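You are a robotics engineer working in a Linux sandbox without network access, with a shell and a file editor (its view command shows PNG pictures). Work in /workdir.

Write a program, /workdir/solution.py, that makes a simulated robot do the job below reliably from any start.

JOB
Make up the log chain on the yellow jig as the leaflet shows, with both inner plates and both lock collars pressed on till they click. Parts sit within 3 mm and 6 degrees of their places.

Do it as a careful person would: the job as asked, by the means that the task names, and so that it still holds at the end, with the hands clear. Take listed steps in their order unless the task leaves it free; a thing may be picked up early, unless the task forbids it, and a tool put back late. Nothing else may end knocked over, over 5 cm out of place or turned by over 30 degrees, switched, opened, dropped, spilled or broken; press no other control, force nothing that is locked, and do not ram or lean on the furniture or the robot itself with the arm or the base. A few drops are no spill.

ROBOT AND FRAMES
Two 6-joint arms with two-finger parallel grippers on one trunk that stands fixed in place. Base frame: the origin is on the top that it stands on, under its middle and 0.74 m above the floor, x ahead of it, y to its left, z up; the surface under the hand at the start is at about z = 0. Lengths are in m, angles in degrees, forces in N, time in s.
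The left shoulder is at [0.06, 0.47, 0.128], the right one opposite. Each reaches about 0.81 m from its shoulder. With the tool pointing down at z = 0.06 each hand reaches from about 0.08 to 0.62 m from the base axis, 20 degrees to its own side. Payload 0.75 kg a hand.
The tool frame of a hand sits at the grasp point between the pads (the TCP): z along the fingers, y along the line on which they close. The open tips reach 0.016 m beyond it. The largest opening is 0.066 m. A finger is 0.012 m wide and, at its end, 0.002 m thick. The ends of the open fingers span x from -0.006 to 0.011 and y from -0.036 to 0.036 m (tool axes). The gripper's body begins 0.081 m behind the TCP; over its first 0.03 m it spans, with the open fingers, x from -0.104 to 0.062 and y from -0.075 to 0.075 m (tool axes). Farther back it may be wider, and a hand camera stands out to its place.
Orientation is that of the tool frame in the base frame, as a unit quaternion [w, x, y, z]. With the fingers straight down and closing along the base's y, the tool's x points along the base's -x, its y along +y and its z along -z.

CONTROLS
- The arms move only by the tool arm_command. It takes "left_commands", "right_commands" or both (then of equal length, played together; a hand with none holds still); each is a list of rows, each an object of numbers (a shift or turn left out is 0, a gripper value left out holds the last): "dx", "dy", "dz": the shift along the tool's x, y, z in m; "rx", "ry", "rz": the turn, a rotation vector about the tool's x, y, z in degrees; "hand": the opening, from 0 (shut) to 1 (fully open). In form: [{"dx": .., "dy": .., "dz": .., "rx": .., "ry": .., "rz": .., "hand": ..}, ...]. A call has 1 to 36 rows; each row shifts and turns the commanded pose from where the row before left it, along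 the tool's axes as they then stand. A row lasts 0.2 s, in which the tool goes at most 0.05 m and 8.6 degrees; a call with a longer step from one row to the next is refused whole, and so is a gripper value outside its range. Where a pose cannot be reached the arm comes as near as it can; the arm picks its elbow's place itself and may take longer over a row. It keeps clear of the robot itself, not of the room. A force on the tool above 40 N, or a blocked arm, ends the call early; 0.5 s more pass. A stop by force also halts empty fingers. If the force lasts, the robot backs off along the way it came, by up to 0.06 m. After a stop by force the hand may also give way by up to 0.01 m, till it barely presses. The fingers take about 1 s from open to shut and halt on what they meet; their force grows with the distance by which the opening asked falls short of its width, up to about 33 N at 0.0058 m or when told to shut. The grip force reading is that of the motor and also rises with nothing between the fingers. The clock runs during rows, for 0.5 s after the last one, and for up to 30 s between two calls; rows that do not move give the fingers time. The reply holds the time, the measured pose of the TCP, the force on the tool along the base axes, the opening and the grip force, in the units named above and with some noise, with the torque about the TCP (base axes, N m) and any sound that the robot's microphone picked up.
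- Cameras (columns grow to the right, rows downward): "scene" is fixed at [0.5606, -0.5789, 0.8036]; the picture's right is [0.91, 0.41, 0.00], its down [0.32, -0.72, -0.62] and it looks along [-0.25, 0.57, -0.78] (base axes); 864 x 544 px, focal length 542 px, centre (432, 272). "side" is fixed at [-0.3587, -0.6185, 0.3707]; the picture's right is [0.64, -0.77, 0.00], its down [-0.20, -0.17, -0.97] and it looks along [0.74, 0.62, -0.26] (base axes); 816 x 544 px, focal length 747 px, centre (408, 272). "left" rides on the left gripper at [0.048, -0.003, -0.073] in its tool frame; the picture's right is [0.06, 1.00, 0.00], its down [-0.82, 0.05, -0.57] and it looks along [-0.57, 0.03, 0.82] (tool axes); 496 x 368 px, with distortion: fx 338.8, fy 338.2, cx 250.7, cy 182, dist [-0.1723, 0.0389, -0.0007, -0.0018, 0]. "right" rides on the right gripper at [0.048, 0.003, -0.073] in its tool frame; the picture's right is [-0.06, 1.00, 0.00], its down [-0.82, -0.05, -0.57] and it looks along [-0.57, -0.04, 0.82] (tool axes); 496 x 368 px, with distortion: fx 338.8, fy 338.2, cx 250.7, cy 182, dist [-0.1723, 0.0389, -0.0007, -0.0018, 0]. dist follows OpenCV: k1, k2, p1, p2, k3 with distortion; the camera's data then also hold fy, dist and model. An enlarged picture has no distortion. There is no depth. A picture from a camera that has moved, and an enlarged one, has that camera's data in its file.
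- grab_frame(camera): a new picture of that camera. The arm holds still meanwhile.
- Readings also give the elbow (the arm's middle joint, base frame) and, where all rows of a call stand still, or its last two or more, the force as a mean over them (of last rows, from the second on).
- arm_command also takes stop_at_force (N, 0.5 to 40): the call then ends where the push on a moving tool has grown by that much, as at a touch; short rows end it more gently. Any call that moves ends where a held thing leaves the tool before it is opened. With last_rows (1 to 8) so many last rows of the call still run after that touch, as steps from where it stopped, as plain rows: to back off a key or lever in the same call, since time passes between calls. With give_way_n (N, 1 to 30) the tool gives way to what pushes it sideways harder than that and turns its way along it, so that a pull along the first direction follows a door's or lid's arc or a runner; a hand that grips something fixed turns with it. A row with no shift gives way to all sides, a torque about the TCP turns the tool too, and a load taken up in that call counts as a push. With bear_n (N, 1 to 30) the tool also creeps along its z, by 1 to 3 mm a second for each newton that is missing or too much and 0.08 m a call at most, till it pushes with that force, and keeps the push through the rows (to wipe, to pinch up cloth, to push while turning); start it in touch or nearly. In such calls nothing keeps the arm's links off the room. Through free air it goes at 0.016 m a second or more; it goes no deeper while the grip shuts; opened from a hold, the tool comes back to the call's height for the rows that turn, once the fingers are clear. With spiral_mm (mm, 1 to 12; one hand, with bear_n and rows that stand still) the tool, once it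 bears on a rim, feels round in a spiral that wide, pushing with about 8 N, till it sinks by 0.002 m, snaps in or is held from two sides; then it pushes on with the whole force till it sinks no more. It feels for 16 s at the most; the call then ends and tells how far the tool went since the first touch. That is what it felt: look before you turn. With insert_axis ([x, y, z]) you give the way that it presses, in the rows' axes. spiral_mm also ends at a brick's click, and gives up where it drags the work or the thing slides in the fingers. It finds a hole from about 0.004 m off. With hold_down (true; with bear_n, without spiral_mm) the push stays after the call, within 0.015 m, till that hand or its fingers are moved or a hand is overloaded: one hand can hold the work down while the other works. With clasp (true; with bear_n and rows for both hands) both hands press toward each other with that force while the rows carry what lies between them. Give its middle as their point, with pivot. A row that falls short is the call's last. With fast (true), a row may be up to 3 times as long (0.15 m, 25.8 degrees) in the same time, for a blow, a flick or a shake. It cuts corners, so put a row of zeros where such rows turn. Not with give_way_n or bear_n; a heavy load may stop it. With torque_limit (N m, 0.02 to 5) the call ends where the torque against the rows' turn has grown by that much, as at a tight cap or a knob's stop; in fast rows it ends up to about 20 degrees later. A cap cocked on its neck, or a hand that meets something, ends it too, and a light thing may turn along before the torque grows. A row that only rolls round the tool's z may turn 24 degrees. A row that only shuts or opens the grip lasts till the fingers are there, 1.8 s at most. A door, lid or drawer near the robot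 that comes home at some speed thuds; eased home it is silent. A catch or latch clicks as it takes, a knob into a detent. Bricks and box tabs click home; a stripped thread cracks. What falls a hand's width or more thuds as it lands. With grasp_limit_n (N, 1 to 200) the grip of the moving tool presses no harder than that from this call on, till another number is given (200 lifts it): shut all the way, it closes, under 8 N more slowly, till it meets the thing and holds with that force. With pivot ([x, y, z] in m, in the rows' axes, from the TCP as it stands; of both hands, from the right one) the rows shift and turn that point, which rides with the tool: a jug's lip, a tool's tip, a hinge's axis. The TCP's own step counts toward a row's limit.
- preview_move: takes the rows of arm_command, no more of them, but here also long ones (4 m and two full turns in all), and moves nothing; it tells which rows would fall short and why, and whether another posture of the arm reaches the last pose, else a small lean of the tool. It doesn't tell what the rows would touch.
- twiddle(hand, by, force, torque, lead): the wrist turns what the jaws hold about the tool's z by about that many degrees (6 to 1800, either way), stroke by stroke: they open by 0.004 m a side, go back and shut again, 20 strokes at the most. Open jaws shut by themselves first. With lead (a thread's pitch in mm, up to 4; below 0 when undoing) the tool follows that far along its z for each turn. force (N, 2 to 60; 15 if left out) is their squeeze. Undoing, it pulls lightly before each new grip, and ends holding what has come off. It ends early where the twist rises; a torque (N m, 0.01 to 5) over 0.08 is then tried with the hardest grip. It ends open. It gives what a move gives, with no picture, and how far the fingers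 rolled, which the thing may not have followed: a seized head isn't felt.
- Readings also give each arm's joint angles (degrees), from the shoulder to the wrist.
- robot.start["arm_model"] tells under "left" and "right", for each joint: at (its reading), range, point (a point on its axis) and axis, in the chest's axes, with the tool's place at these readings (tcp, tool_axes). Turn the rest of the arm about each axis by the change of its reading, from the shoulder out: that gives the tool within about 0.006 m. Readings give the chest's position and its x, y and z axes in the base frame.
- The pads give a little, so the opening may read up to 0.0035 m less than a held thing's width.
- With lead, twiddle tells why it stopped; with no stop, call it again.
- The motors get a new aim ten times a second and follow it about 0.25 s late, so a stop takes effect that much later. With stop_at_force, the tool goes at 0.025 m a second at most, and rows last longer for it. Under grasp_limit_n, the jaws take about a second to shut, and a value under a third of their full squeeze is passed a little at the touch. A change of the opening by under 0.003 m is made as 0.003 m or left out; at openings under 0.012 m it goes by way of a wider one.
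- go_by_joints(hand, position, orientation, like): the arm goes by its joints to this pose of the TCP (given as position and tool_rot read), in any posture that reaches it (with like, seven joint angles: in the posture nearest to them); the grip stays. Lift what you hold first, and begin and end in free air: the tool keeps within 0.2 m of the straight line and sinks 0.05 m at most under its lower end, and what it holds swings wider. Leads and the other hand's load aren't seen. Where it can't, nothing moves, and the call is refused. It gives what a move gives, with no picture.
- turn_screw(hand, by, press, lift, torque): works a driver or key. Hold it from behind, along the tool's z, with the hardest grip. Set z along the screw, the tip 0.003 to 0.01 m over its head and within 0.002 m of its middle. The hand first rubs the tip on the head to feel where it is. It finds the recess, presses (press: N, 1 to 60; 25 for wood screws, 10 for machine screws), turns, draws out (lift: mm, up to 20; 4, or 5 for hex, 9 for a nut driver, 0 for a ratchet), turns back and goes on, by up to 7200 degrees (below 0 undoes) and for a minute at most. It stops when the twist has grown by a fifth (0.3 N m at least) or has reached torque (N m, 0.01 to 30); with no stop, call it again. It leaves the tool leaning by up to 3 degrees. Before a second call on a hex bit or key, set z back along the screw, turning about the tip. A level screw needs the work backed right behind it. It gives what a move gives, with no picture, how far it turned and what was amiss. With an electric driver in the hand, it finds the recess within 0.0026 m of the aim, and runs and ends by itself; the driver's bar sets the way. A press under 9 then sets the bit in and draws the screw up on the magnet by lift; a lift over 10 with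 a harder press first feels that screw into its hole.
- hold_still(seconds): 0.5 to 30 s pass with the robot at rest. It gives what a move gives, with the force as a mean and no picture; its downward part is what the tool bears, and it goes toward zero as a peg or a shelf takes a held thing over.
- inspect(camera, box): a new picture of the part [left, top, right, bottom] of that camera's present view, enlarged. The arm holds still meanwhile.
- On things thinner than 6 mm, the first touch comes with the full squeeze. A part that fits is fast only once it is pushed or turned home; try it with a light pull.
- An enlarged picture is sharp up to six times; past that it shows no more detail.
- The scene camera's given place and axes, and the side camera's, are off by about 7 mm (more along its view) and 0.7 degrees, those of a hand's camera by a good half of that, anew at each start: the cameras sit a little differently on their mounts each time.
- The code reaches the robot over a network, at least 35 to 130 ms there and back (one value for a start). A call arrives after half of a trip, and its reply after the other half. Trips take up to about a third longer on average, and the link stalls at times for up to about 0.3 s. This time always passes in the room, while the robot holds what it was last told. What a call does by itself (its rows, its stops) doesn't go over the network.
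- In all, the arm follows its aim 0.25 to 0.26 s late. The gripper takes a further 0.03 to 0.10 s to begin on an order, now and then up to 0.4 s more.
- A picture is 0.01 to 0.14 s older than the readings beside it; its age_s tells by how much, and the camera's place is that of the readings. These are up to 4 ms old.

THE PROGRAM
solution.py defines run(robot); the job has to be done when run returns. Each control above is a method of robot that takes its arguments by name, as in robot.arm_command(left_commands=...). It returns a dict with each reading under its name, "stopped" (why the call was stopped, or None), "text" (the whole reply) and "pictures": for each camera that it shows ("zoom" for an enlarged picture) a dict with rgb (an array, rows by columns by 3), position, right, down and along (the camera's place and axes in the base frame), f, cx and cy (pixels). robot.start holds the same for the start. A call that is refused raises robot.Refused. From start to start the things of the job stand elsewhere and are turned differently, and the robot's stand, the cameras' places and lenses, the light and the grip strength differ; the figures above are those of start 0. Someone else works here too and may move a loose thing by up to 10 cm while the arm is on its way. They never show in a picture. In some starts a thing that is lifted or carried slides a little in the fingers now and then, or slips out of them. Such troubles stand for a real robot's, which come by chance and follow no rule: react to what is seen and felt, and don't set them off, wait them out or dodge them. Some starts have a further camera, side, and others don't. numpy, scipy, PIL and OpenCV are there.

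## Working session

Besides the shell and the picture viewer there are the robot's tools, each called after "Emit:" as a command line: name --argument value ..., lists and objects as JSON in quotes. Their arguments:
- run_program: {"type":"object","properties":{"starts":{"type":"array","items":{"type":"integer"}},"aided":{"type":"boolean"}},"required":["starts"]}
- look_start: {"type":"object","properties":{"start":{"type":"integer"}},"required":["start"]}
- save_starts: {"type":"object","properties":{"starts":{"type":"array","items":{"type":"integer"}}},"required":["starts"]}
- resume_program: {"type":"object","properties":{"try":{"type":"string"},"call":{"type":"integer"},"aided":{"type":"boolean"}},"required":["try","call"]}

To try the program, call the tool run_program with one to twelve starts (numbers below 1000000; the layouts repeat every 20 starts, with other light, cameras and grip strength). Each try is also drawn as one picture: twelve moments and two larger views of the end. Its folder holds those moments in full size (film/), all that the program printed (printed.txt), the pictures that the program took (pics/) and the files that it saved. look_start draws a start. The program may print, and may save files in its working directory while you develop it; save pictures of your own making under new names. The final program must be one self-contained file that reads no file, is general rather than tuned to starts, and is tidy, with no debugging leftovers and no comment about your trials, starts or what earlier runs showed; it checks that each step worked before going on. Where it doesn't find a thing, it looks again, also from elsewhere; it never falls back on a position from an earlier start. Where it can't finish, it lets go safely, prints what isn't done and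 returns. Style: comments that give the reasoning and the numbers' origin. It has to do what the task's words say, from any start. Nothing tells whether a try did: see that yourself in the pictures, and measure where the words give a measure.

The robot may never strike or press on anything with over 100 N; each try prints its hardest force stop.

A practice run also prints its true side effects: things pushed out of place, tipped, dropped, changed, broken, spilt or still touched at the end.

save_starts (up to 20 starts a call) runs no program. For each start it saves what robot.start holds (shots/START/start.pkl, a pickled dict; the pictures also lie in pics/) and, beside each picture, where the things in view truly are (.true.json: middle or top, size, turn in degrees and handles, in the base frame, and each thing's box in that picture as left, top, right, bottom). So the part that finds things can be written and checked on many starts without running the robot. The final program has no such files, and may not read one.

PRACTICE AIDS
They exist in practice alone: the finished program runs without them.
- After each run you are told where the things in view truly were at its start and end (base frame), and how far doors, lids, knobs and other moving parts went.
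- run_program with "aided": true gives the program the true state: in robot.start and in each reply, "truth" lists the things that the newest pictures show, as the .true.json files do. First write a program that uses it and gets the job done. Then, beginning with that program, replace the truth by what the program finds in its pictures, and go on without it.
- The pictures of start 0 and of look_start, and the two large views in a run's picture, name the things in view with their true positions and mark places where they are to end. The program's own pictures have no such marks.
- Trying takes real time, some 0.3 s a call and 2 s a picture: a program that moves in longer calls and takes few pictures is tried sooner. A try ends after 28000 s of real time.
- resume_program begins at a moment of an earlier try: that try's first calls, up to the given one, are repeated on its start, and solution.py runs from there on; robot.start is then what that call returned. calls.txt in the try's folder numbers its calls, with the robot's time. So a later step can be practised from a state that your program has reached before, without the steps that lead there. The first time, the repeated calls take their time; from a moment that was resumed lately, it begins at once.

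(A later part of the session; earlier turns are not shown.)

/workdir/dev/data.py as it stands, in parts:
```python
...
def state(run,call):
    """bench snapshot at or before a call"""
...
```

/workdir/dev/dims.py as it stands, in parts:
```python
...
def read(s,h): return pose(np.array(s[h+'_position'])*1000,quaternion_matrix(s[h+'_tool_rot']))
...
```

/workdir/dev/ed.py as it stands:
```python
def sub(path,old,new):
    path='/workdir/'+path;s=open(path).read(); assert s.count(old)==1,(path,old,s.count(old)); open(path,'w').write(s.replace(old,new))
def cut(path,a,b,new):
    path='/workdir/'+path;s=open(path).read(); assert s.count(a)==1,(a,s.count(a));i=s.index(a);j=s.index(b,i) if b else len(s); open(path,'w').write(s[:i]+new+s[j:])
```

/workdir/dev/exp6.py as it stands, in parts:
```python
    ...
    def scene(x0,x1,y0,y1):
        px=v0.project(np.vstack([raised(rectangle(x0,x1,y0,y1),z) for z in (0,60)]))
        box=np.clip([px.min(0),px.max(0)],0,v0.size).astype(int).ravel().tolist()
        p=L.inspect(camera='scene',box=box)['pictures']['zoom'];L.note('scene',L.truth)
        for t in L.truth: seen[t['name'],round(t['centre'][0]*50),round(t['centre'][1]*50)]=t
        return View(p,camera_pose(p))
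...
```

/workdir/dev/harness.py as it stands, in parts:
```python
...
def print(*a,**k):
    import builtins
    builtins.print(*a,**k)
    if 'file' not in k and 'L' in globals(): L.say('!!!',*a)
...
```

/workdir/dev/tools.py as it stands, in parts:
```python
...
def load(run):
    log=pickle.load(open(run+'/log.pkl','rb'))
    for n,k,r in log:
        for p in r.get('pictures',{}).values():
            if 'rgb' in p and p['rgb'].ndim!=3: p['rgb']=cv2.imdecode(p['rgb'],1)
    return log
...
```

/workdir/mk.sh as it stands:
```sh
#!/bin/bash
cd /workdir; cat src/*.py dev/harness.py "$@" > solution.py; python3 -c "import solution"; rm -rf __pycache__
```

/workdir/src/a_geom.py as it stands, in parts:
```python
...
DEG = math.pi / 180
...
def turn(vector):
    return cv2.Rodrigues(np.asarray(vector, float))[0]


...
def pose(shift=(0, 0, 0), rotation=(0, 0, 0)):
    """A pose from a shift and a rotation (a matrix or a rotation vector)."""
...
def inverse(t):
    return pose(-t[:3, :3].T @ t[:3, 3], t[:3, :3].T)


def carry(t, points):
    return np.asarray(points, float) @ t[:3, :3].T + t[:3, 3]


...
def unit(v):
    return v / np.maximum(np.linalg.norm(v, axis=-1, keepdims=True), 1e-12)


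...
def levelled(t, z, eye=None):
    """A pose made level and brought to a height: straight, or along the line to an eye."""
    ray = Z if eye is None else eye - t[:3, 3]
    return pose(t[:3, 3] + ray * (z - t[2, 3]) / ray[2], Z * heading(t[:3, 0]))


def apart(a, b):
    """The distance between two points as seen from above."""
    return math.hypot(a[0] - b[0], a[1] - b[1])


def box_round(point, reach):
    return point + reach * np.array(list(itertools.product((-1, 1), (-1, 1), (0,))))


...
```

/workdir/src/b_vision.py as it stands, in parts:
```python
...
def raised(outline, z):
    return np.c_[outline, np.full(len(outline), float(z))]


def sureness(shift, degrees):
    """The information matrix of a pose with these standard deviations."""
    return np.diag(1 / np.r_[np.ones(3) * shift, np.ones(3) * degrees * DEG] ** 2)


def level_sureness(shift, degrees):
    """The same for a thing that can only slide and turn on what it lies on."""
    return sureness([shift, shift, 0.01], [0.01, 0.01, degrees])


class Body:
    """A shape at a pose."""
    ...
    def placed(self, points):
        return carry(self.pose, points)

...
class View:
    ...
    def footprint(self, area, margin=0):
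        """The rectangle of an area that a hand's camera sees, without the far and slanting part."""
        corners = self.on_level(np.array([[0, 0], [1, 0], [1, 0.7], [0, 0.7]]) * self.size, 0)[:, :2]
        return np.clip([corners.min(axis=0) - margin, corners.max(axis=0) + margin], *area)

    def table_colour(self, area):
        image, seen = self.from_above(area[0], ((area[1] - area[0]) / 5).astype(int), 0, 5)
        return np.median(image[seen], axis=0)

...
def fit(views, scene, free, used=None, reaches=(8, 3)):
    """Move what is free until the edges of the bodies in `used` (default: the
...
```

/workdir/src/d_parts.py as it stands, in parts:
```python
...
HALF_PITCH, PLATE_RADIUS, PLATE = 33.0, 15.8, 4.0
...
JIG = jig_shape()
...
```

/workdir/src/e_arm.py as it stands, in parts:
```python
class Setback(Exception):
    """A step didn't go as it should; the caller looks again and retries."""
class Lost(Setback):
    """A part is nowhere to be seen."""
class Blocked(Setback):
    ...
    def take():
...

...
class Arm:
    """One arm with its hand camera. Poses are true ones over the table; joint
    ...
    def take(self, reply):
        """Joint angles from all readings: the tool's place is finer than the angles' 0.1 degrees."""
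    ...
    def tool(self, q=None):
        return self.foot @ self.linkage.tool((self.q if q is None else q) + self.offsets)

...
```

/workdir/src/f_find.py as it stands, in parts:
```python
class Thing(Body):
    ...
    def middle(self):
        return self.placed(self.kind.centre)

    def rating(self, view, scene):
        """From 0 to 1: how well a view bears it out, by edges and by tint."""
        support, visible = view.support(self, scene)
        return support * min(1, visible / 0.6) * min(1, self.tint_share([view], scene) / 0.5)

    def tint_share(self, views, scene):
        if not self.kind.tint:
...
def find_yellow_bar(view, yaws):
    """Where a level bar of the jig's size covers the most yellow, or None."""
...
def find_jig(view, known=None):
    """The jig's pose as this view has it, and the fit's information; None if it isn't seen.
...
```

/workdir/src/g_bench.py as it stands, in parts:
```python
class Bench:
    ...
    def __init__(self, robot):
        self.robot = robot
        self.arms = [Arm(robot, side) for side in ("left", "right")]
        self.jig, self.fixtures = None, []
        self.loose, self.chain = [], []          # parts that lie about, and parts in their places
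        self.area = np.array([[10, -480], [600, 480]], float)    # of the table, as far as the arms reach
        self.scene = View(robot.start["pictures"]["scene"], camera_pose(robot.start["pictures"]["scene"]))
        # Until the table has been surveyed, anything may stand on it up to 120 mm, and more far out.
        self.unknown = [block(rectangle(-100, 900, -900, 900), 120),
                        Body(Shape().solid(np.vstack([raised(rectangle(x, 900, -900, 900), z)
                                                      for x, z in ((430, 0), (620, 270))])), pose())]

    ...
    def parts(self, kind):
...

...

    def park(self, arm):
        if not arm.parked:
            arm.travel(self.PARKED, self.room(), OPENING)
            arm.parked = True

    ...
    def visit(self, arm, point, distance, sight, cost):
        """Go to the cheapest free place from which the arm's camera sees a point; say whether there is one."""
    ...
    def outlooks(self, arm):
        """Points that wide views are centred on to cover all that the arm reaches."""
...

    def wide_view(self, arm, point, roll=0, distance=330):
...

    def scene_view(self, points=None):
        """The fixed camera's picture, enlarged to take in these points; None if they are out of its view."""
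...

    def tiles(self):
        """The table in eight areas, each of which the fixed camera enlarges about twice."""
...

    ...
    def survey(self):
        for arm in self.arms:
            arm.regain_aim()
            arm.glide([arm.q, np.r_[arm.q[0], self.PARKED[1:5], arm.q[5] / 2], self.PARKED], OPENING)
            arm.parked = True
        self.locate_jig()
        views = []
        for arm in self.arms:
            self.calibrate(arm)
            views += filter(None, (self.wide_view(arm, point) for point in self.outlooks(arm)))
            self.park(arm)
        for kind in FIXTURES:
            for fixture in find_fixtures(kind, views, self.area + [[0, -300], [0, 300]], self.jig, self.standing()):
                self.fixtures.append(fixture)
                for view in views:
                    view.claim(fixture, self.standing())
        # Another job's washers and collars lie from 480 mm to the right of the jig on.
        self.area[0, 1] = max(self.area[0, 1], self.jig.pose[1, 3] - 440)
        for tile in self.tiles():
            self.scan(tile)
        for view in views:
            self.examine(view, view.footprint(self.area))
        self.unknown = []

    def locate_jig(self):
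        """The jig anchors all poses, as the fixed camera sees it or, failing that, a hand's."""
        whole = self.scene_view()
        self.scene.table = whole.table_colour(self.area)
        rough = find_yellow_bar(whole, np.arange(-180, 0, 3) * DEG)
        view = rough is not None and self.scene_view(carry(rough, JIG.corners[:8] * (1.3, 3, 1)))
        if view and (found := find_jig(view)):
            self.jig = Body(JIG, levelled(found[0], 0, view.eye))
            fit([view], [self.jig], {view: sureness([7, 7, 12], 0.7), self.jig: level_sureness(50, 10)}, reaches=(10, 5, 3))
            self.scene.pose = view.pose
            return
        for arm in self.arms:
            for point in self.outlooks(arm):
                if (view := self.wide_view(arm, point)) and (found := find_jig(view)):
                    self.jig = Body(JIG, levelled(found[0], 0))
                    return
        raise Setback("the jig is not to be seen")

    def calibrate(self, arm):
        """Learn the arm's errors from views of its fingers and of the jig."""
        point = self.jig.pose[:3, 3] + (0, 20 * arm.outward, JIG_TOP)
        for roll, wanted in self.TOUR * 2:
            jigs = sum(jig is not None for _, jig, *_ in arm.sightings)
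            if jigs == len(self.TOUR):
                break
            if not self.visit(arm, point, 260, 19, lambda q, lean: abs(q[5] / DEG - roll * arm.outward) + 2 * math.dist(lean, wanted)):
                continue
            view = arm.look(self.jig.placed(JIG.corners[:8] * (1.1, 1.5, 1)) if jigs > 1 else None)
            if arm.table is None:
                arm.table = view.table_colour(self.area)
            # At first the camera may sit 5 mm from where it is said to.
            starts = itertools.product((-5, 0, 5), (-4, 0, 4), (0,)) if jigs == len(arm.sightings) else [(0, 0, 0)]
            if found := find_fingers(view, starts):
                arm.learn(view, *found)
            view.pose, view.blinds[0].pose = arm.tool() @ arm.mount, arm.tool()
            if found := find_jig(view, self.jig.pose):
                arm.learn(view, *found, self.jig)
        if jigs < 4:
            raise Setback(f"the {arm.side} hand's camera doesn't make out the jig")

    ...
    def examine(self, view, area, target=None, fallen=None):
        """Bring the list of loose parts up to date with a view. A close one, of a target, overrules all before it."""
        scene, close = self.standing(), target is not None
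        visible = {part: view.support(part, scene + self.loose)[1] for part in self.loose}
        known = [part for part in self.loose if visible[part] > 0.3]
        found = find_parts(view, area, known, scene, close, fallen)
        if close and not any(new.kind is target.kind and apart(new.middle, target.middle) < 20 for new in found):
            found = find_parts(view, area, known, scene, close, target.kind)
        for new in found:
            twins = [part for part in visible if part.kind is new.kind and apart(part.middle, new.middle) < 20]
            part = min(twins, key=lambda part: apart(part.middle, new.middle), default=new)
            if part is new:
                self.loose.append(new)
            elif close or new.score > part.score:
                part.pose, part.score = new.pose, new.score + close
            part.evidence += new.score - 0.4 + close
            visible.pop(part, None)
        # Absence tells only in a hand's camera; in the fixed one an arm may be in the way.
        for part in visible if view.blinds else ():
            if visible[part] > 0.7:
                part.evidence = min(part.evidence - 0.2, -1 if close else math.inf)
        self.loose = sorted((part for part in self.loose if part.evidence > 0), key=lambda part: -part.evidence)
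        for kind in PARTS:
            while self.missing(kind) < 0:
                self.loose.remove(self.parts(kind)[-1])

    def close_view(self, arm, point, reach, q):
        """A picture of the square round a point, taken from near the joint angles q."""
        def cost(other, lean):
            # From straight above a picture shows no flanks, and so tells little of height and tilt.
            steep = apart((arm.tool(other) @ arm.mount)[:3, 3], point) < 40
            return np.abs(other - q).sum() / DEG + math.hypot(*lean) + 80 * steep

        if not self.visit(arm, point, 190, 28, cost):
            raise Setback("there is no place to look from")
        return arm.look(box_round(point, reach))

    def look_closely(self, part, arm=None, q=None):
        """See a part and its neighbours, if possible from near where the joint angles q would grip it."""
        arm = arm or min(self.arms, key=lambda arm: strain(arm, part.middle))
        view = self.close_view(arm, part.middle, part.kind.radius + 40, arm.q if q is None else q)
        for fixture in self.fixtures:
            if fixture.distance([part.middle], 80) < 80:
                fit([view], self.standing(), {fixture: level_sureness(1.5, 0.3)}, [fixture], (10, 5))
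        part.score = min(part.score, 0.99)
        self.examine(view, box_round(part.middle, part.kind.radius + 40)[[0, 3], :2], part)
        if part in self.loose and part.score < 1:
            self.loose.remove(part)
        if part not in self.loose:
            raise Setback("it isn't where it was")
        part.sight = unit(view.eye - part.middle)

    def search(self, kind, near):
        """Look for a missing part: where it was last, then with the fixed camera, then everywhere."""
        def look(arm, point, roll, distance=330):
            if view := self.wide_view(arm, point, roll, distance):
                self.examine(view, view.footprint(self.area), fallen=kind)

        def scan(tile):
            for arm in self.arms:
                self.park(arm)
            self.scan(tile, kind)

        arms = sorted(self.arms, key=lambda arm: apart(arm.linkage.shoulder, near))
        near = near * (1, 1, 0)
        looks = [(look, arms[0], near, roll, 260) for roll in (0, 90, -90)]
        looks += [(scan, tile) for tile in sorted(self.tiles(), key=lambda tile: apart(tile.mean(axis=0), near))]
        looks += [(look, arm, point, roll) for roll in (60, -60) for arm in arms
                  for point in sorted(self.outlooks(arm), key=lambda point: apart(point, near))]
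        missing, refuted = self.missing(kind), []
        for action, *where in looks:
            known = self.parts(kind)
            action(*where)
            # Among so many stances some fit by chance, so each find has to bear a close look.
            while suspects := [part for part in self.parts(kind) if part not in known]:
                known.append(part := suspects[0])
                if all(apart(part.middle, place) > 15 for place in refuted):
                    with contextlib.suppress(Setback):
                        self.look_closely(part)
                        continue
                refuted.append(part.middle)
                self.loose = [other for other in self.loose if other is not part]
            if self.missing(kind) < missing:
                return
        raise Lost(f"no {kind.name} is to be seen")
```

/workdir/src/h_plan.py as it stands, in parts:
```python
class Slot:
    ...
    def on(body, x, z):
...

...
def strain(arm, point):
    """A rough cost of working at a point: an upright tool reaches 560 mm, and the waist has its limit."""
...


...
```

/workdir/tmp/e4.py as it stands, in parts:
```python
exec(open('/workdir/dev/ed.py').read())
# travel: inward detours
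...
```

```bash
cd /workdir && cat src/a_geom.py | sed -n 1,95p && cat dev/harness.py dev/boot.py dev/data.py | head -220
```

```text
import contextlib
import functools
import itertools
import math
from collections import namedtuple

import cv2
import numpy as np
from scipy.linalg import block_diag
from scipy.spatial import ConvexHull

# Lengths are in mm and angles in radians throughout; the robot's metres and
# degrees are converted where they come in and go out. A pose is a 4x4 matrix.
DEG = math.pi / 180
X, Y, Z = np.eye(3)
DOWN = np.diag([-1.0, 1, -1])            # the tool pointing down, its camera on the robot's side


def turn(vector):
    return cv2.Rodrigues(np.asarray(vector, float))[0]


def turn_of(matrix):
    """The rotation vector of a matrix (Rodrigues rounds tiny turns to zero)."""
    sine = np.array([matrix[2, 1] - matrix[1, 2], matrix[0, 2] - matrix[2, 0],
                     matrix[1, 0] - matrix[0, 1]]) / 2
    if np.linalg.norm(sine) < 1e-3 and np.trace(matrix[:3, :3]) > 0:
        return sine
    return cv2.Rodrigues(np.ascontiguousarray(matrix[:3, :3]))[0].ravel()


def pose(shift=(0, 0, 0), rotation=(0, 0, 0)):
    """A pose from a shift and a rotation (a matrix or a rotation vector)."""
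    result = np.eye(4)
    rotation = np.asarray(rotation, float)
    result[:3, :3] = rotation if rotation.ndim == 2 else turn(rotation)
    result[:3, 3] = shift
    return result


def inverse(t):
    return pose(-t[:3, :3].T @ t[:3, 3], t[:3, :3].T)


def carry(t, points):
    return np.asarray(points, float) @ t[:3, :3].T + t[:3, 3]


def six(t):
    """Shift and rotation vector of a pose, as one vector."""
    return np.r_[t[:3, 3], turn_of(t)]


def unit(v):
    return v / np.maximum(np.linalg.norm(v, axis=-1, keepdims=True), 1e-12)


def heading(v):
    return math.atan2(v[1], v[0])


def nearest_rotation(matrix):
    u, _, v = np.linalg.svd(matrix)
    return u @ v


def quaternion_matrix(q):
    w, v = q[0], np.asarray(q[1:], float)
    return turn(unit(v) * 2 * math.atan2(np.linalg.norm(v), w))


def lifted(t, height):
    return pose(Z * height) @ t


def levelled(t, z, eye=None):
    """A pose made level and brought to a height: straight, or along the line to an eye."""
    ray = Z if eye is None else eye - t[:3, 3]
    return pose(t[:3, 3] + ray * (z - t[2, 3]) / ray[2], Z * heading(t[:3, 0]))


def apart(a, b):
    """The distance between two points as seen from above."""
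    return math.hypot(a[0] - b[0], a[1] - b[1])


def box_round(point, reach):
    return point + reach * np.array(list(itertools.product((-1, 1), (-1, 1), (0,))))


def lean_of(t):
    """How far a frame's z axis is from the vertical, pointing up or down."""
    return math.acos(min(1, abs(t[2, 2])))


import pickle,time,traceback
np.set_printoptions(precision=2,suppress=True,linewidth=200)
class Log:
    def __init__(s,robot):
        s.f=open('trace.txt','w'); s.r=robot; s.log=[]; s.start=robot.start; s.last=robot.start; s.add('start',{},robot.start); s.Refused=robot.Refused; s.notes=[]; s.truth=robot.start.get('truth')
    def add(s,name,k,r):
        q=dict(r); q['pictures']={c:dict(p,rgb=cv2.imencode('.png',p['rgb'])[1]) for c,p in r.get('pictures',{}).items() if name in('start','inspect','grab_frame')}
        s.log.append((name,k,q))
        if r.get('truth'): s.truth=r['truth']
    def note(s,*a): s.notes.append((len(s.log)-1,)+a)
    def say(s,*a): print(len(s.log)-1,'%.0fs'%s.last.get('clock',0),*['%.2f'%x if isinstance(x,float) else x for x in a],file=s.f,flush=True)
    def __getattr__(s,name):
        def f(**k):
            r=getattr(s.r,name)(**k)
            s.add(name,k,r)
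            if 'left_position' in r: s.last=r
            return r
        return f
    def save(s): pickle.dump(s.log,open('log.pkl','wb'));pickle.dump(s.notes,open('notes.pkl','wb'))
def after(cls,name,hook):
    f=getattr(cls,name)
    def g(*a,**k):
        r=f(*a,**k);hook(r,*a,**k);return r
    setattr(cls,name,g)
def _photo(v,t,*a):
    n=len(L.log)-1;p=L.log[n][2]['pictures']['zoom'];p['rgb']=cv2.imencode('.png',v.rgb)[1]
    while L.log[n-1][0]=='inspect' and L.log[n-1][1]==L.log[n][1]: n-=1;L.log[n][2]['pictures']={}
after(Arm,'look',lambda v,a,*_:L.note('look',a.side,v.pose,a.tool(),a.gap))
after(Bench,'scene_view',lambda v,*_:v and L.note('scene',v.pose))
after(Bench,'calibrate',lambda r,b,a:(L.note('errors',a.side,a.errors,b.jig.pose,a.table,b.scene.table),L.say('calibrated',a.side,len(a.sightings),np.linalg.norm(a.misses(a.errors),axis=1).max())))
def before(cls,name,hook):
    f=getattr(cls,name)
    def g(*a,**k): hook(*a,**k);return f(*a,**k)
    setattr(cls,name,g)
def traced(name,hook):
    f=globals()[name]
    def g(*a,**k):
        t=time.process_time();r=f(*a,**k);hook(r,time.process_time()-t,*a,**k);return r
    globals()[name]=g
traced('photograph',_photo)
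traced('best_draw',lambda r,t,b,p:L.say('draw',p.kind.name,p.middle.round(),round(lean_of(p.pose)/DEG),r.cost,r.arm.side,'lean',round(lean_of(r.tool)/DEG),r.shift,'cpu',t))
after(Arm,'wipe',lambda r,a,*x:L.say(' wiped',a.tool()[:3,3]))
import inspect as _i,os,sys
def caller(): return _i.stack(0)[3].function
SHARED={id(o):n for n,o in enumerate([JIG,*PARTS,*FIXTURES,*[k.shape for k in PARTS+FIXTURES],*[h for k in PARTS for h in k.holds]])}
SHAREDL=[JIG,*PARTS,*FIXTURES,*[k.shape for k in PARTS+FIXTURES],*[h for k in PARTS for h in k.holds]]
class Pk(pickle.Pickler):
    def persistent_id(s,o):
        if isinstance(o,Log): return 'L'
        if id(o) in SHARED: return SHARED[id(o)]
        if isinstance(o,type) and o.__name__ in globals() and globals()[o.__name__] is o: return 'c'+o.__name__
class Up(pickle.Unpickler):
    def persistent_load(s,i): return L if i=='L' else globals()[i[1:]] if isinstance(i,str) else SHAREDL[i]
def snapshot(bench):
    for a in bench.arms: a.reply={k:v for k,v in a.reply.items() if k!='pictures'}
    bench.scene.gx=bench.scene.gy=None;bench.scene.rgb=None;bench.scene.claimed=None
    Pk(open('state_%d.pkl'%(len(L.log)-1),'wb')).dump(bench)
before(Job,'advance',lambda j,s:(snapshot(j.bench),L.say('=== advance',s[0].kind.name,len(s))))
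traced('best_grip',lambda r,t,b,arms,parts,*a,**k:caller() in('best_spot','drawing_ways') or L.say('grip',*((r.cost,r.arm.side,r.part.middle.round(),'lean',round(lean_of(r.tool)/DEG),'partlean',round(lean_of(r.part.pose)/DEG),'gap',r.gap,'tips',fingertip_height(r.tool,r.hold.width),'q',(r.arm.joints(r.tool)/DEG).round()) if r else (None,)),'cpu',t))
traced('best_placing',lambda r,t,*a,**k:caller()=='best_grip' or L.say('placing',r and (round(r.cost,2),r.slot.seat()[:3,3].round())))
traced('best_spot',lambda r,t,*a,**k:L.say('spot',r[:3,3].round(),round(lean_of(r)/DEG),'cpu',t))
after(Arm,'settle',lambda r,a,*x,**k:L.say(' settle',r))
after(Arm,'lower',lambda r,a,s,g,*x,**k:L.say(' lower short',r,'miss',a.miss(g,[PINCH]),'F',a.force))
after(Arm,'wiggle',lambda r,a,g,*x,**k:L.say(' wiggle',x[0],'at',a.tool()[:3,3]-g[:3,3],'F',a.force))
after(Arm,'set_gap',lambda r,a,g:L.say(' gap',g,'->',a.gap,a.squeeze))
after(Job,'check_hand',lambda r,j,a,v,**k:(L.say(' in hand',j.held_rating,a.in_hand[:3,3],a.in_hand[:3,2]/DEG,'gap',a.gap),L.note('held',a.held.kind.name,a.in_hand)))
after(Job,'check_chain',lambda r,j,v:(L.say(' chain',v.support(j.bench.jig,j.bench.chain)[0],np.array([v.support(p,j.bench.chain)[0] for p in j.bench.chain[-3:]]),'drift',carry(r,j.bench.jig.pose[:3,3]+Z*50)-j.bench.jig.pose[:3,3]-Z*50,turn_of(r)/DEG),L.note('chain',v.pose,[(p.kind.name,p.pose) for p in j.bench.chain])))
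def _sight(r,j,a,slot,spin):
    P=carry(a.in_hand,[(x,0,0) for x in (ENDS if slot.kind.period else (0,))]);L.say(' sight off',(carry(a.tool(),P)-carry(r,P)).ravel())
after(Job,'sight',_sight)
Job.verdict=property(None,lambda j,v:L.say(' verify',v[0],v[1][:3],v[1][3:]/DEG))
after(Bench,'search',lambda r,b,k,n:L.say('found',[(p.middle.round(),round(lean_of(p.pose)/DEG),round(p.score,2)) for p in b.parts(k)]))
def print(*a,**k):
    import builtins
    builtins.print(*a,**k)
    if 'file' not in k and 'L' in globals(): L.say('!!!',*a)
after(Bench,'examine',lambda r,b,v,area,close=None,**k:(L.note('loose',[(p.kind.name,p.pose,p.score,p.evidence) for p in b.loose]),close and L.say(' close',[(p.kind.name[:6],round(p.score-1,2),*p.middle.round(1).tolist(),round(lean_of(p.pose)/DEG)) for p in b.loose if np.all((p.middle[:2]>area[0])&(p.middle[:2]<area[1]))])))
def _add(r,s,name,k,rep):
    t=rep.get('text','')
    if any(w in t for w in('click','thud','crack','sound','hear')) or rep.get('stopped'): s.say('  ##',rep.get('stopped'),[l for l in t.split('\n') if any(w in l for w in('click','thud','crack','sound','hear'))])
after(Log,'add',_add)
traced('best_press',lambda r,t,*a:L.say('press with',r[0].side,'lean',round(lean_of(r[1])/DEG)))
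after(Arm,'press',lambda r,a,g:L.say(' pressed',a.clicked,'at',a.tool()[:3,3]-g[:3,3],'F',a.force))
after(Job,'last_look',lambda r,j,g:L.say(' last look',None if r is None else r[:3,3]-g.tool[:3,3]))
_run=run
RESUME=None
def resumed(L):
    B=Up(open(RESUME,'rb')).load();J=Job(B)
    for a in B.arms: a.clicked=False;a.misfits=getattr(a,'misfits',0)
    for p in B.loose+B.chain: p.sight=getattr(p,'sight',Z)
    try:
        for slots in leaflet_steps(B): J.fill([s for s in slots if not any(p.kind is s.kind and apart(p.pose[:3,3],s.seat()[:3,3])<10 for p in B.chain)])
    except Setback as e: print('gave up',e)
    J.withdraw()
def run(robot):
    global L
    L=Log(robot);t=time.time();c=time.process_time()
    try: (resumed if RESUME else _run)(L)
    except Exception as e: L.say(traceback.format_exc());print('CRASH',repr(e))
    L.save();print('real %.0f cpu %.0f'%(time.time()-t,time.process_time()-c))
import glob as _g
for _f in sorted(_g.glob('/workdir/src/*.py')): exec(open(_f).read())
exec(open('/workdir/dev/tools.py').read())
def runs13(): return sorted(glob.glob('/workdir/runs/01[23]_start*'),key=lambda r:int(r.split('start')[1]))
def open_run(run):
    log=load(run);notes=pickle.load(open(run+'/notes.pkl','rb'))
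    class R: start=log[0][2]
    arms={}
    for n in notes:
        if n[1]=='errors':
            a=Arm(R,n[2]);a.adopt(n[3]);arms[n[2]]=a;jig=n[4]
    return log,notes,arms,jig
def hand_view(log,a,i,q):
    v=View(log[i][2]['pictures']['zoom'],a.tool(q)@a.mount);v.q=q;v.blinds=[Body(finger_shape(66),a.tool(q))];return v
def true_jig(truth):
    t=[t for t in truth if t['name']=='sanding arbor'][0]
    return pose([t['centre'][0]*1000+50,t['centre'][1]*1000+400,0],-Z*90*DEG)
def true_body(t):
    c=np.array(t['centre'])*1000;S=SHAPES[t['name']];mid=(S.corners.min(0)+S.corners.max(0))/2
    b=Body(S,pose(c,Z*t['yaw']*DEG)@pose(-mid));b.name=t['name'];b.tilt=t['tilt']
    if t['tilt']==0: b.pose[2,3]=t['foot_top_z'][0]*1000
    return b
def all_truth(log,notes):
    seen={}
    for t in log[0][2]['truth']+sum([n[2] for n in notes if n[1]=='scene'],[]): seen[t['name'],round(t['centre'][0]*1000),round(t['centre'][1]*1000)]=t
    return list(seen.values())
def true_jig(truth):
    t=[t for t in truth if t['name']=='sanding arbor'][0]
    return pose([t['centre'][0]*1000+50,t['centre'][1]*1000+405,0],-Z*90*DEG)
def scene_views(log,notes):
    return [View(p,camera_pose(p)) for p in [log[n[0]][2]['pictures']['zoom'] for n in notes if n[1]=='scene']]
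NAME={'pin link':PIN_LINK,'bush link':BUSH_LINK,'chain roller':ROLLER,'inner plate':INNER_PLATE,'brass shim':SHIM,'spur plate':SPUR_PLATE,'lock collar':COLLAR}
SHAPES={k:v.shape for k,v in NAME.items()}
def middle(kind,T): return carry(T,(kind.shape.corners.min(0)+kind.shape.corners.max(0))/2)
def open2(run):
    log=load(run);notes=pickle.load(open(run+'/notes.pkl','rb'));tab={n[2]:n[5] for n in notes if n[1]=='errors'};V={}
    st=[n[6] for n in notes if n[1]=='errors']
    for n in notes:
        if n[1]=='look':
            v=View(log[n[0]][2]['pictures']['zoom'],n[3],tab.get(n[2]));v.blinds=[Body(finger_shape(round(n[5],1)),n[4])];v.side=n[2];V[n[0]]=v
        if n[1]=='scene':
            v=View(log[n[0]][2]['pictures']['zoom'],n[2],st[0] if st else None);v.side='scene';V[n[0]]=v
    jig=[Body(JIG,n[4]) for n in notes if n[1]=='errors']
    return log,notes,V,jig[0] if jig else None
def survey_views(notes,V):
    out=[]
    for n in notes:
        if n[1]=='errors': out+=[V[i] for i in V if n[0]<i<=n[0]+15 and V[i].side==n[2]][:7]
    return out
def state(run,call):
    """bench snapshot at or before a call"""
    class L0: pass
    SH=[JIG,*PARTS,*FIXTURES,*[k.shape for k in PARTS+FIXTURES],*[h for k in PARTS for h in k.holds]]
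    class Up(pickle.Unpickler):
        def persistent_load(s,i): return None if i=='L' else globals()[i[1:]] if isinstance(i,str) else SH[i]
    n=max(k for k in (int(f.split('_')[-1][:-4]) for f in glob.glob(run+'/state_*.pkl')) if k<=call)
    return Up(open(f'{run}/state_{n}.pkl','rb')).load()
```

```bash
cd /workdir && cat > tmp/e5.py <<'EOF'
exec(open('/workdir/dev/ed.py').read())
F='/workdir/src/f_find.py'; G='/workdir/src/g_bench.py'
sub(F,'''        return self.placed(self.kind.centre)

''','''        return self.placed(self.kind.centre)

    @property
    def facing(self):
        """The line along which it shows the most of itself."""
        return self.pose[:3, 2] if self.kind.centre[2] < PLATE else Z

''')
sub(G,'''        self.locate_jig()
        views = []
        for arm in self.arms:
            self.calibrate(arm)
            views += filter(None, (self.wide_view(arm, point) for point in self.outlooks(arm)))
            self.park(arm)
''','''        aligned, views = self.locate_jig(), []
        for arm in self.arms:
            self.calibrate(arm)
            for point in self.outlooks(arm):
                views += filter(None, [self.wide_view(arm, point)])
                aligned = aligned or self.align_scene(self.jig.pose)
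            self.park(arm)
''')
cut(G,'    def locate_jig(self):','    def calibrate(self, arm):','''    def locate_jig(self):
        """The jig anchors all poses, as the fixed camera sees it or, if a parked arm
        hides it, as a hand's does. Says whether it was the fixed camera."""
        whole = self.scene_view()
        self.scene.table = whole.table_colour(self.area)
        rough = find_yellow_bar(whole, np.arange(-180, 0, 3) * DEG)
        if rough is not None and self.align_scene(rough):
            return True
        for arm in self.arms:
            for point in self.outlooks(arm):
                if (view := self.wide_view(arm, point)) and (found := find_jig(view)):
                    self.jig = Body(JIG, levelled(found[0], 0))
                    return False
        raise Setback("the jig is not to be seen")

    def align_scene(self, rough):
        """Fit the fixed camera to the jig and say whether it sees that near this pose."""
        view = self.scene_view(carry(rough, JIG.corners[:8] * (1.3, 3, 1)))
        if not (found := view and find_jig(view)):
            return False
        seen = Body(JIG, levelled(found[0], 0, view.eye))
        fit([view], [seen], {view: sureness([7, 7, 12], 0.7), seen: level_sureness(50, 10)}, reaches=(10, 5, 3))
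        self.jig = self.jig or seen
        self.scene.pose = self.jig.pose @ inverse(seen.pose) @ view.pose
        return True

''')
sub(G,'''        # Absence tells only in a hand's camera; in the fixed one an arm may be in the way.
        for part in visible if view.blinds else ():
            if visible[part] > 0.7:
''','''        # Absence tells only in a hand's camera (in the fixed one an arm may be in the way), and not edge on.
        for part in visible if view.blinds else ():
            if visible[part] > 0.7 and abs(unit(view.eye - part.middle) @ part.facing) > 0.5:
''')
cut(G,'    def close_view(self','    def look_closely','''    def close_view(self, arm, point, reach, q, facing=Z, distance=190):
        """A picture of the square round a point, taken from near the joint angles q."""
        def cost(other, lean):
            # Seen square on, a part shows no flanks, which tell its height and tilt; edge on, it hardly shows at all.
            slant = math.acos(abs(unit((arm.tool(other) @ arm.mount)[:3, 3] - point) @ facing)) / DEG
            return np.abs(other - q).sum() / DEG + math.hypot(*lean) + 80 * (slant < 12) + 5 * max(0, slant - 45)

        if not self.visit(arm, point, distance, 28, cost):
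            raise Setback("there is no place to look from")
        return arm.look(box_round(point, reach))

''')
sub(G,'arm.q if q is None else q)','arm.q if q is None else q, part.facing)')
cut(G,'    def search(self','        missing, refuted','''    def search(self, kind, near):
        """Look for a missing part: where it was last, then with the fixed camera, then square by square."""
        def glance(roll):
            if view := self.wide_view(self.handiest(near), near, roll, 260):
                self.examine(view, view.footprint(self.area), fallen=kind)

        def scan(tile):
            for arm in self.arms:
                self.park(arm)
            self.scan(tile, kind)

        def peer(point):
            arm = self.handiest(point)
            with contextlib.suppress(Setback):
                view = self.close_view(arm, point, 95, arm.q, facing, 260)
                self.examine(view, np.clip(box_round(point, 85)[[0, 3], :2], *self.area), fallen=kind)

        # What leans hides its face from some sides, so each search after a vain one looks from the next side.
        near, facing = near * (1, 1, 0), turn(Z * self.vain_searches * 90 * DEG) @ turn(Y * 70 * DEG) @ Z
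        grid = raised(list(itertools.product(*(np.arange(low + 70, high, 150) for low, high in self.area.T))), 0)
        looks = [(glance, roll + 30 * (self.vain_searches % 3 - 1)) for roll in (30, 120, -60)]
        looks += [(scan, tile) for tile in sorted(self.tiles(), key=lambda tile: apart(tile.mean(axis=0), near))]
        looks += [(peer, point) for point in sorted(grid, key=lambda point: apart(point, near))]
''')
sub(G,'''        for action, *where in looks:
            known = self.parts(kind)
            action(*where)
''','''        for action, how in looks:
            known = self.parts(kind)
            action(how)
''')
sub(G,'''                if all(apart(part.middle, place) > 15 for place in refuted):
''','''                if all(apart(part.middle, other.middle) > 15 or abs(part.facing @ other.facing) < 0.85 for other in refuted):
''')
sub(G,'refuted.append(part.middle)','refuted.append(part)')
sub(G,'''                return
        raise Lost(''','''                return
        self.vain_searches += 1
        raise Lost(''')
sub(G,'''        arm = arm or min(self.arms, key=lambda arm: strain(arm, part.middle))
''','''        arm = arm or self.handiest(part.middle)
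''')
sub(G,'''    def park(self, arm):''','''    def handiest(self, point):
        return min(self.arms, key=lambda arm: strain(arm, point) + apart(arm.linkage.shoulder, point) / 1000)

    def park(self, arm):''')
sub(G,'''        self.area = np.array''','''        self.vain_searches = 0
        self.area = np.array''')
EOF
python3 tmp/e5.py && sed -i 's/    for a in B.arms: a.clicked=False;/    B.vain_searches=getattr(B,"vain_searches",0)\n    for a in B.arms: a.clicked=False;/' dev/harness.py && ./mk.sh && cat tmp/t_free.py && ls runs/024_start110/state_* runs/024_start111/state_* | tr '\n' ' '
```

```text
Traceback (most recent call last):
  File "/workdir/tmp/e5.py", line 3, in <module>
    sub(F,'''        return self.placed(self.kind.centre)
    ~~~^^^^^^^^^^^^^^^^^^^^^^^^^^^^^^^^^^^^^^^^^^^^^^^^^^
  File "<string>", line 2, in sub
FileNotFoundError: [Errno 2] No such file or directory: '/workdir//workdir/src/f_find.py'
```

```bash
cd /workdir && sed -i "s#'/workdir/src/#'src/#g" tmp/e5.py && python3 tmp/e5.py && sed -i 's/    for a in B.arms: a.clicked=False;/    B.vain_searches=getattr(B,"vain_searches",0)\n    for a in B.arms: a.clicked=False;/' dev/harness.py && ./mk.sh && cat tmp/t_free.py && ls runs/024_start110/ runs/024_start111/ | grep state_ | tr '\n' ' '; tail -30 runs/024_start110/trace.txt | cut -c1-200
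```

```text
exec(open('/workdir/dev/boot.py').read());exec(open('dev/data.py').read())
log=load('runs/024_start110');B=state('runs/024_start110',727);a=B.arms[1]
for i in range(790,len(log)):
    if 'right_joint angles' in log[i][2] and log[i][0]!='inspect': print(i,log[i][0],log[i][2]['right_joint angles'],log[i][2]['right_position'])
r=[l[2] for l in log if 'right_joint angles' in l[2]][-1];a.take(r);room=B.room()
print(a.q/DEG,a.low/DEG,a.high/DEG,a.allows(a.q),a.allows(a.q,3*DEG),room.clearance(a.bodies(),60))
for q in np.linspace(a.q,B.PARKED,12): print((q/DEG).round(),round(room.clearance(a.bodies(q),60)),a.allows(q,3*DEG),a.tool(q)[:3,3].round())
state_138.pkl state_144.pkl state_167.pkl state_193.pkl state_210.pkl state_224.pkl state_259.pkl state_285.pkl state_309.pkl state_333.pkl state_358.pkl state_378.pkl state_495.pkl state_611.pkl state_727.pkl state_1011.pkl state_157.pkl state_191.pkl state_223.pkl state_255.pkl state_263.pkl state_307.pkl state_337.pkl state_370.pkl state_399.pkl state_427.pkl state_440.pkl state_461.pkl state_495.pkl state_510.pkl state_679.pkl state_840.pkl 361 550s grip 0.01 right [ 196. -141.    2.] lean 0 partlean 0 gap 41.60 tips 0.00 q [ 69.  23. 107.  -0.  48.   7.] cpu 0.01
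364 558s  settle 0.55
365 558s  last look [-0.44  0.03  0.17]
366 560s  lower short 0.70 miss 1.29 F [ 0.6  0.4 10.4]
367 561s  gap 0 -> 31.00 30.9
369 563s  in hand 0.83 [ 5.08 -0.04 15.8 ] [ -0.3    0.14 -57.29] gap 31.00
369 563s placing (np.float64(0.01), array([310., -87.,  47.]))
370 563s   ## stopped in row 9 (right hand): the held thing left the tool; the commanded pose is now the measured one []
372 568s  gap 38.60 -> 39.10 0.1
378 571s  chain 0.60 [0.   0.77 0.86] drift [-0.37 -0.35  0.52] [ 0.04 -0.1   0.02]
378 571s  verify 0.42 [-0.84  0.13 -0.  ] [-0.   -0.   -0.07]
378 571s !!! inner plate: it isn't in its place
378 571s === advance inner plate 2
392 598s  close []
495 744s !!! inner plate: no inner plate is to be seen
495 744s === advance inner plate 2
509 780s  close []
611 926s !!! inner plate: no inner plate is to be seen
611 926s === advance inner plate 2
625 961s  close []
727 1109s !!! inner plate: no inner plate is to be seen
727 1109s === advance inner plate 2
741 1143s  close []
791 1222s  close [('inner ', 0.78, 167.8, -264.0, 2.0, 0)]
847 1300s !!! inner plate: no inner plate is to be seen
847 1300s !!! Giving up: no inner plate is to be seen. Not done: inner plate, shim, spur plate, lock collar.
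847 1300s !!! right hand: there is no free way
847 1300s !!! right hand: there is no free way
847 1300s !!! right hand: there is no free way
847 1300s !!! real 2572 cpu 502
```

```bash
cd /workdir && python3 - <<'EOF'
exec(open('/workdir/dev/ed.py').read())
sub('src/g_bench.py','[(glance, roll + 30 * (self.vain_searches % 3 - 1)) for roll in (30, 120, -60)]','[(glance, roll + 30 * (self.vain_searches % 3)) for roll in (0, 90, -90)]')
EOF
cat > tmp/t_free2.py <<'EOF'
exec(open('/workdir/dev/boot.py').read());exec(open('dev/data.py').read())
import time
log=load('runs/024_start110');B=state('runs/024_start110',727)
def glide(s,corners,gap=None): s.q=corners[-1].copy();s.parked=False;s.ncorn=len(corners)
Arm.glide=glide
Arm.look=lambda s,p=None:None
a=B.arms[1]
r=[l[2] for l in log if 'right_joint angles' in l[2]][-1];a.take(r);a.parked=False
t=time.time();B.park(a);print('parked',a.ncorn,time.time()-t)
B.arms[0].q=B.PARKED.copy();B.arms[0].parked=True
grid = raised(list(itertools.product(*(np.arange(low + 70, high, 150) for low, high in B.area.T))), 0)
for k in range(4):
    facing=turn(Z * k * 90 * DEG) @ turn(Y * 70 * DEG) @ Z
    for p in grid:
        a=B.handiest(p);t=time.time()
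        try: B.close_view(a,p,95,a.q,facing,260)
        except Setback as e: print(k,p,a.side,e);continue
        s=unit((a.tool()@a.mount)[:3,3]-p);q=a.q.copy()
        try: B.park(a);ok='ok'
        except Setback: ok='NO WAY BACK';a.q=B.PARKED.copy();a.parked=True
        print(k,p,a.side,'slant',round(math.acos(abs(s@facing))/DEG),'elev',round(math.asin(s[2])/DEG),ok,(q/DEG).round(),round(time.time()-t,1))
EOF
OPENBLAS_NUM_THREADS=1 python3 tmp/t_free2.py
```

```text
parked 6 0.22359824180603027
0 [  80.   -390.83    0.  ] right slant 31 elev 46 ok [  38.  -12.  122.    4.   83. -165.] 0.1
0 [  80.   -240.83    0.  ] right slant 40 elev 59 ok [ 62.  -2. 109.   3.  86. -80.] 0.0
0 [ 80.   -90.83   0.  ] right slant 46 elev 59 ok [ 70.  17.  88.   9.  85. -53.] 0.0
0 [80.   59.17  0.  ] left slant 42 elev 46 ok [-67.  12.  99. -16.  64.  81.] 0.0
0 [ 80.   209.17   0.  ] left slant 46 elev 59 ok [-64.   0. 108.  -7.  83.  59.] 0.0
0 [ 80.   359.17   0.  ] left slant 26 elev 46 ok [-36. -14. 124.  -8.  81. 147.] 0.1
0 [ 230.   -390.83    0.  ] right slant 46 elev 59 ok [  11.    0.  107.   -5.   85. -109.] 0.0
0 [ 230.   -240.83    0.  ] right slant 46 elev 59 ok [ 36.  11.  94.   1.  87. -85.] 0.0
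0 [230.   -90.83   0.  ] right slant 50 elev 62 ok [ 56.  19.  83.  -0.  77. -85.] 0.0
0 [230.    59.17   0.  ] left slant 50 elev 62 ok [-61.  27.  73.   1.  79.  81.] 0.0
0 [230.   209.17   0.  ] left slant 46 elev 59 ok [-43.  17.  89.  -2.  87.  79.] 0.0
0 [230.   359.17   0.  ] left slant 46 elev 59 ok [-21.   2. 107.   4.  85. 100.] 0.0
0 [ 380.   -390.83    0.  ] right slant 44 elev 62 ok [   8.   18.   83.   -0.   77. -154.] 0.4
0 [ 380.   -240.83    0.  ] right slant 50 elev 62 ok [  26.   22.   78.   -0.   78. -116.] 0.1
0 [380.   -90.83   0.  ] right slant 50 elev 62 ok [  42.   39.   52.   -0.   87. -100.] 0.1
0 [380.    59.17   0.  ] left slant 50 elev 62 ok [-46.  47.  40.   1.  91.  95.] 0.1
0 [380.   209.17   0.  ] left slant 50 elev 62 ok [-32.  26.  74.   1.  79. 109.] 0.1
0 [380.   359.17   0.  ] left slant 44 elev 62 ok [-15.  18.  86.   1.  76. 146.] 0.1
0 [ 530.   -390.83    0.  ] right slant 66 elev 46 ok [ 14.   4. 107.  -5.  51.  15.] 0.0
0 [ 530.   -240.83    0.  ] right slant 68 elev 46 ok [29. 12. 98. -3. 52.  9.] 0.0
0 [530.   -90.83   0.  ] right slant 54 elev 30 ok [ 52.  20. 101. -29.  33.  51.] 0.0
0 [530.    59.17   0.  ] left slant 63 elev 30 ok [-43.  22.  98.   5.  27.  -5.] 0.0
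0 [530.   209.17   0.  ] left slant 68 elev 46 ok [-34.  17.  93.   6.  53. -15.] 0.0
0 [530.   359.17   0.  ] left slant 68 elev 46 ok [-10.   6. 106.  -2.  51.  13.] 0.0
1 [  80.   -390.83    0.  ] right slant 62 elev 46 ok [  38.  -12.  122.    4.   83. -165.] 0.1
1 [  80.   -240.83    0.  ] right slant 67 elev 86 ok [ 71.   7. 100.  16.  99.  28.] 0.0
1 [ 80.   -90.83   0.  ] right slant 80 elev 59 ok [ 73.   2. 105.  15.  74. -13.] 0.0
1 [80.   59.17  0.  ] left slant 36 elev 46 ok [-72.   3. 109. -13.  56.  56.] 0.0
1 [ 80.   209.17   0.  ] left slant 56 elev 59 ok [-64.   0. 108.  -7.  83.  59.] 0.0
1 [ 80.   359.17   0.  ] left slant 63 elev 30 ok [ -9.  -1. 126. -14.  83. 158.] 0.1
1 [ 230.   -390.83    0.  ] right slant 42 elev 59 ok [ 50.  -6. 113.  -0.  87.  88.] 0.0
1 [ 230.   -240.83    0.  ] right slant 47 elev 62 ok [ 67.   4. 100.  -0.  74. 126.] 0.1
1 [230.   -90.83   0.  ] right slant 67 elev 46 ok [ 57.  -7. 118.   8.  53. -28.] 0.0
1 [230.    59.17   0.  ] left slant 43 elev 62 ok [-67.  17.  86.   1.  75.  15.] 0.0
1 [230.   209.17   0.  ] left slant 43 elev 62 ok [-53.  -7. 113.   1.  73.  28.] 0.0
1 [230.   359.17   0.  ] left slant 40 elev 59 ok [ -8.  -8. 116.  -3.  85.  74.] 0.0
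1 [ 380.   -390.83    0.  ] right slant 47 elev 62 ok [ 27.   3. 101.  -0.  74.  86.] 0.0
1 [ 380.   -240.83    0.  ] right slant 47 elev 62 ok [ 47.  20.  81.  -0.  77. 105.] 0.1
1 [380.   -90.83   0.  ] right slant 71 elev 46 ok [ 45.   7. 104.   5.  52. -19.] 0.0
1 [380.    59.17   0.  ] left slant 36 elev 46 ok [-50.  15.  96.  -2.  53.  13.] 0.0
1 [380.   209.17   0.  ] left slant 47 elev 62 ok [-37.  10.  94.   1.  74.  25.] 0.0
1 [380.   359.17   0.  ] left slant 42 elev 59 ok [  0.   6. 102. -10.  80.  44.] 0.0
1 [ 530.   -390.83    0.  ] right slant 47 elev 62 ok [19. 29. 67. -0. 81. 77.] 0.0
1 [ 530.   -240.83    0.  ] right slant 54 elev 62 ok [34. 38. 54. -0. 86. 73.] 0.1
1 [530.   -90.83   0.  ] right slant 58 elev 30 ok [ 25.  21.  99.  30.  35. -57.] 0.0
1 [530.    59.17   0.  ] left slant 48 elev 46 ok [-43.  32.  71.   2.  60.  -1.] 0.0
1 [530.   209.17   0.  ] left slant 48 elev 46 ok [-25.  17.  93.  -4.  54.  18.] 0.0
1 [530.   359.17   0.  ] left slant 50 elev 59 ok [ -0.  26.  77. -13.  81.  24.] 0.0
2 [  80.   -390.83    0.  ] right slant 54 elev 30 ok [  33.    9.  114.    6.   86. -170.] 0.1
2 [  80.   -240.83    0.  ] right slant 50 elev 30 ok [  40.   17.  104.   20.   83. -147.] 0.1
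2 [ 80.   -90.83   0.  ] right slant 81 elev 59 ok [ 73.   2. 105.  15.  74. -13.] 0.0
2 [80.   59.17  0.  ] left slant 54 elev 30 ok [-55.  29.  88. -31.  74. 118.] 0.0
2 [ 80.   209.17   0.  ] left slant 50 elev 30 ok [-48.  21.  99. -22.  82. 142.] 0.1
2 [ 80.   359.17   0.  ] left slant 50 elev 30 ok [-26.   6. 119. -12.  84. 160.] 0.1
2 [ 230.   -390.83    0.  ] right slant 74 elev 86 ok [ 23.   4. 104.   1. 103.   1.] 0.0
2 [ 230.   -240.83    0.  ] right slant 61 elev 78 ok [ 53.   2. 101.   3.  91.  11.] 0.0
2 [230.   -90.83   0.  ] right slant 50 elev 62 ok [73.  9. 95. -0. 74. 31.] 0.0
2 [230.    59.17   0.  ] left slant 50 elev 62 ok [-74.  18.  85.   1.  76. -32.] 0.0
2 [230.   209.17   0.  ] left slant 42 elev 62 ok [-71.  -2. 108.   1.  73. -70.] 0.0
2 [230.   359.17   0.  ] left slant 59 elev 78 ok [-33. -13. 116.  -2.  91. -11.] 0.0
2 [ 380.   -390.83    0.  ] right slant 44 elev 62 ok [ 11.  -8. 112.  -0.  74. -10.] 0.0
2 [ 380.   -240.83    0.  ] right slant 44 elev 62 ok [ 40.   4. 100.  -0.  74.  18.] 0.0
2 [380.   -90.83   0.  ] right slant 42 elev 46 ok [ 56.   7. 104.  -5.  52.  17.] 0.0
2 [380.    59.17   0.  ] left slant 42 elev 46 ok [-59.  15.  95.   7.  53. -21.] 0.0
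2 [380.   209.17   0.  ] left slant 50 elev 62 ok [-40.   9.  96.   1.  74.   1.] 0.0
2 [380.   359.17   0.  ] left slant 44 elev 62 ok [-20.  -5. 111.   1.  73.   1.] 0.0
2 [ 530.   -390.83    0.  ] right slant 42 elev 62 ok [11. 19. 82. -0. 77. 10.] 0.0
2 [ 530.   -240.83    0.  ] right slant 44 elev 62 ok [27. 28. 70. -0. 80.  6.] 0.0
2 [530.   -90.83   0.  ] right slant 42 elev 46 ok [39. 26. 79.  1. 57. -3.] 0.0
2 [530.    59.17   0.  ] left slant 42 elev 46 ok [-43.  32.  71.   2.  60.  -1.] 0.0
2 [530.   209.17   0.  ] left slant 44 elev 62 ok [-31.  32.  65.   1.  82. -10.] 0.0
2 [530.   359.17   0.  ] left slant 44 elev 62 ok [-13.  21.  81.   1.  77.   9.] 0.0
3 [  80.   -390.83    0.  ] right slant 84 elev 30 ok [  33.    9.  114.    6.   86. -170.] 0.1
3 [  80.   -240.83    0.  ] right slant 66 elev 59 ok [ 62.  -2. 109.   3.  86. -80.] 0.0
3 [ 80.   -90.83   0.  ] right slant 40 elev 59 ok [ 73.   2. 105.  15.  74. -13.] 0.0
3 [80.   59.17  0.  ] left slant 71 elev 46 ok [-72.   3. 109. -13.  56.  56.] 0.0
3 [ 80.   209.17   0.  ] left slant 46 elev 59 ok [ -72.    9.   98.  -14.   74. -167.] 0.1
3 [ 80.   359.17   0.  ] left slant 48 elev 46 ok [-61.  -3. 115.  -5.  81. 162.] 0.1
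3 [ 230.   -390.83    0.  ] right slant 46 elev 59 ok [  4.  -3. 110.  -2.  86. -98.] 0.6
3 [ 230.   -240.83    0.  ] right slant 39 elev 59 ok [ 29. -10. 116.  13.  80. -35.] 0.0
3 [230.   -90.83   0.  ] right slant 43 elev 62 ok [ 64.   8.  96.  -0.  74. -18.] 0.0
3 [230.    59.17   0.  ] left slant 67 elev 46 ok [-63.   2. 110.  -5.  51.  22.] 0.0
3 [230.   209.17   0.  ] left slant 47 elev 62 ok [ -70.   10.   94.    1.   74. -129.] 0.1
3 [230.   359.17   0.  ] left slant 42 elev 59 ok [-55.  -1. 109.  -0.  86. -93.] 0.0
3 [ 380.   -390.83    0.  ] right slant 47 elev 62 ok [  2.  -2. 107.   0.  74. -60.] 0.5
3 [ 380.   -240.83    0.  ] right slant 47 elev 62 ok [ 30.   5.  99.  -0.  74. -31.] 0.0
3 [380.   -90.83   0.  ] right slant 47 elev 62 ok [ 49.  23.  77.  -0.  78. -13.] 0.0
3 [380.    59.17   0.  ] left slant 71 elev 46 ok [-50.  15.  96.  -2.  53.  13.] 0.0
3 [380.   209.17   0.  ] left slant 47 elev 62 ok [ -50.   24.   77.    1.   78. -109.] 0.1
3 [380.   359.17   0.  ] left slant 47 elev 62 ok [-33.   6. 100.   1.  73. -92.] 0.0
3 [ 530.   -390.83    0.  ] right slant 47 elev 62 ok [  2.  25.  73.   0.  79. -60.] 0.5
3 [ 530.   -240.83    0.  ] right slant 48 elev 46 ok [ 19.  13.  97.   7.  53. -25.] 0.0
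3 [530.   -90.83   0.  ] right slant 48 elev 46 ok [39. 26. 79.  1. 57. -3.] 0.0
3 [530.    59.17   0.  ] left slant 58 elev 30 ok [-31.  25.  93. -25.  35.  48.] 0.0
3 [530.   209.17   0.  ] left slant 54 elev 62 ok [-37.  42.  49.   1.  88. -76.] 0.0
3 [530.   359.17   0.  ] left slant 47 elev 62 ok [-22.  30.  68.   1.  81. -81.] 0.0
```

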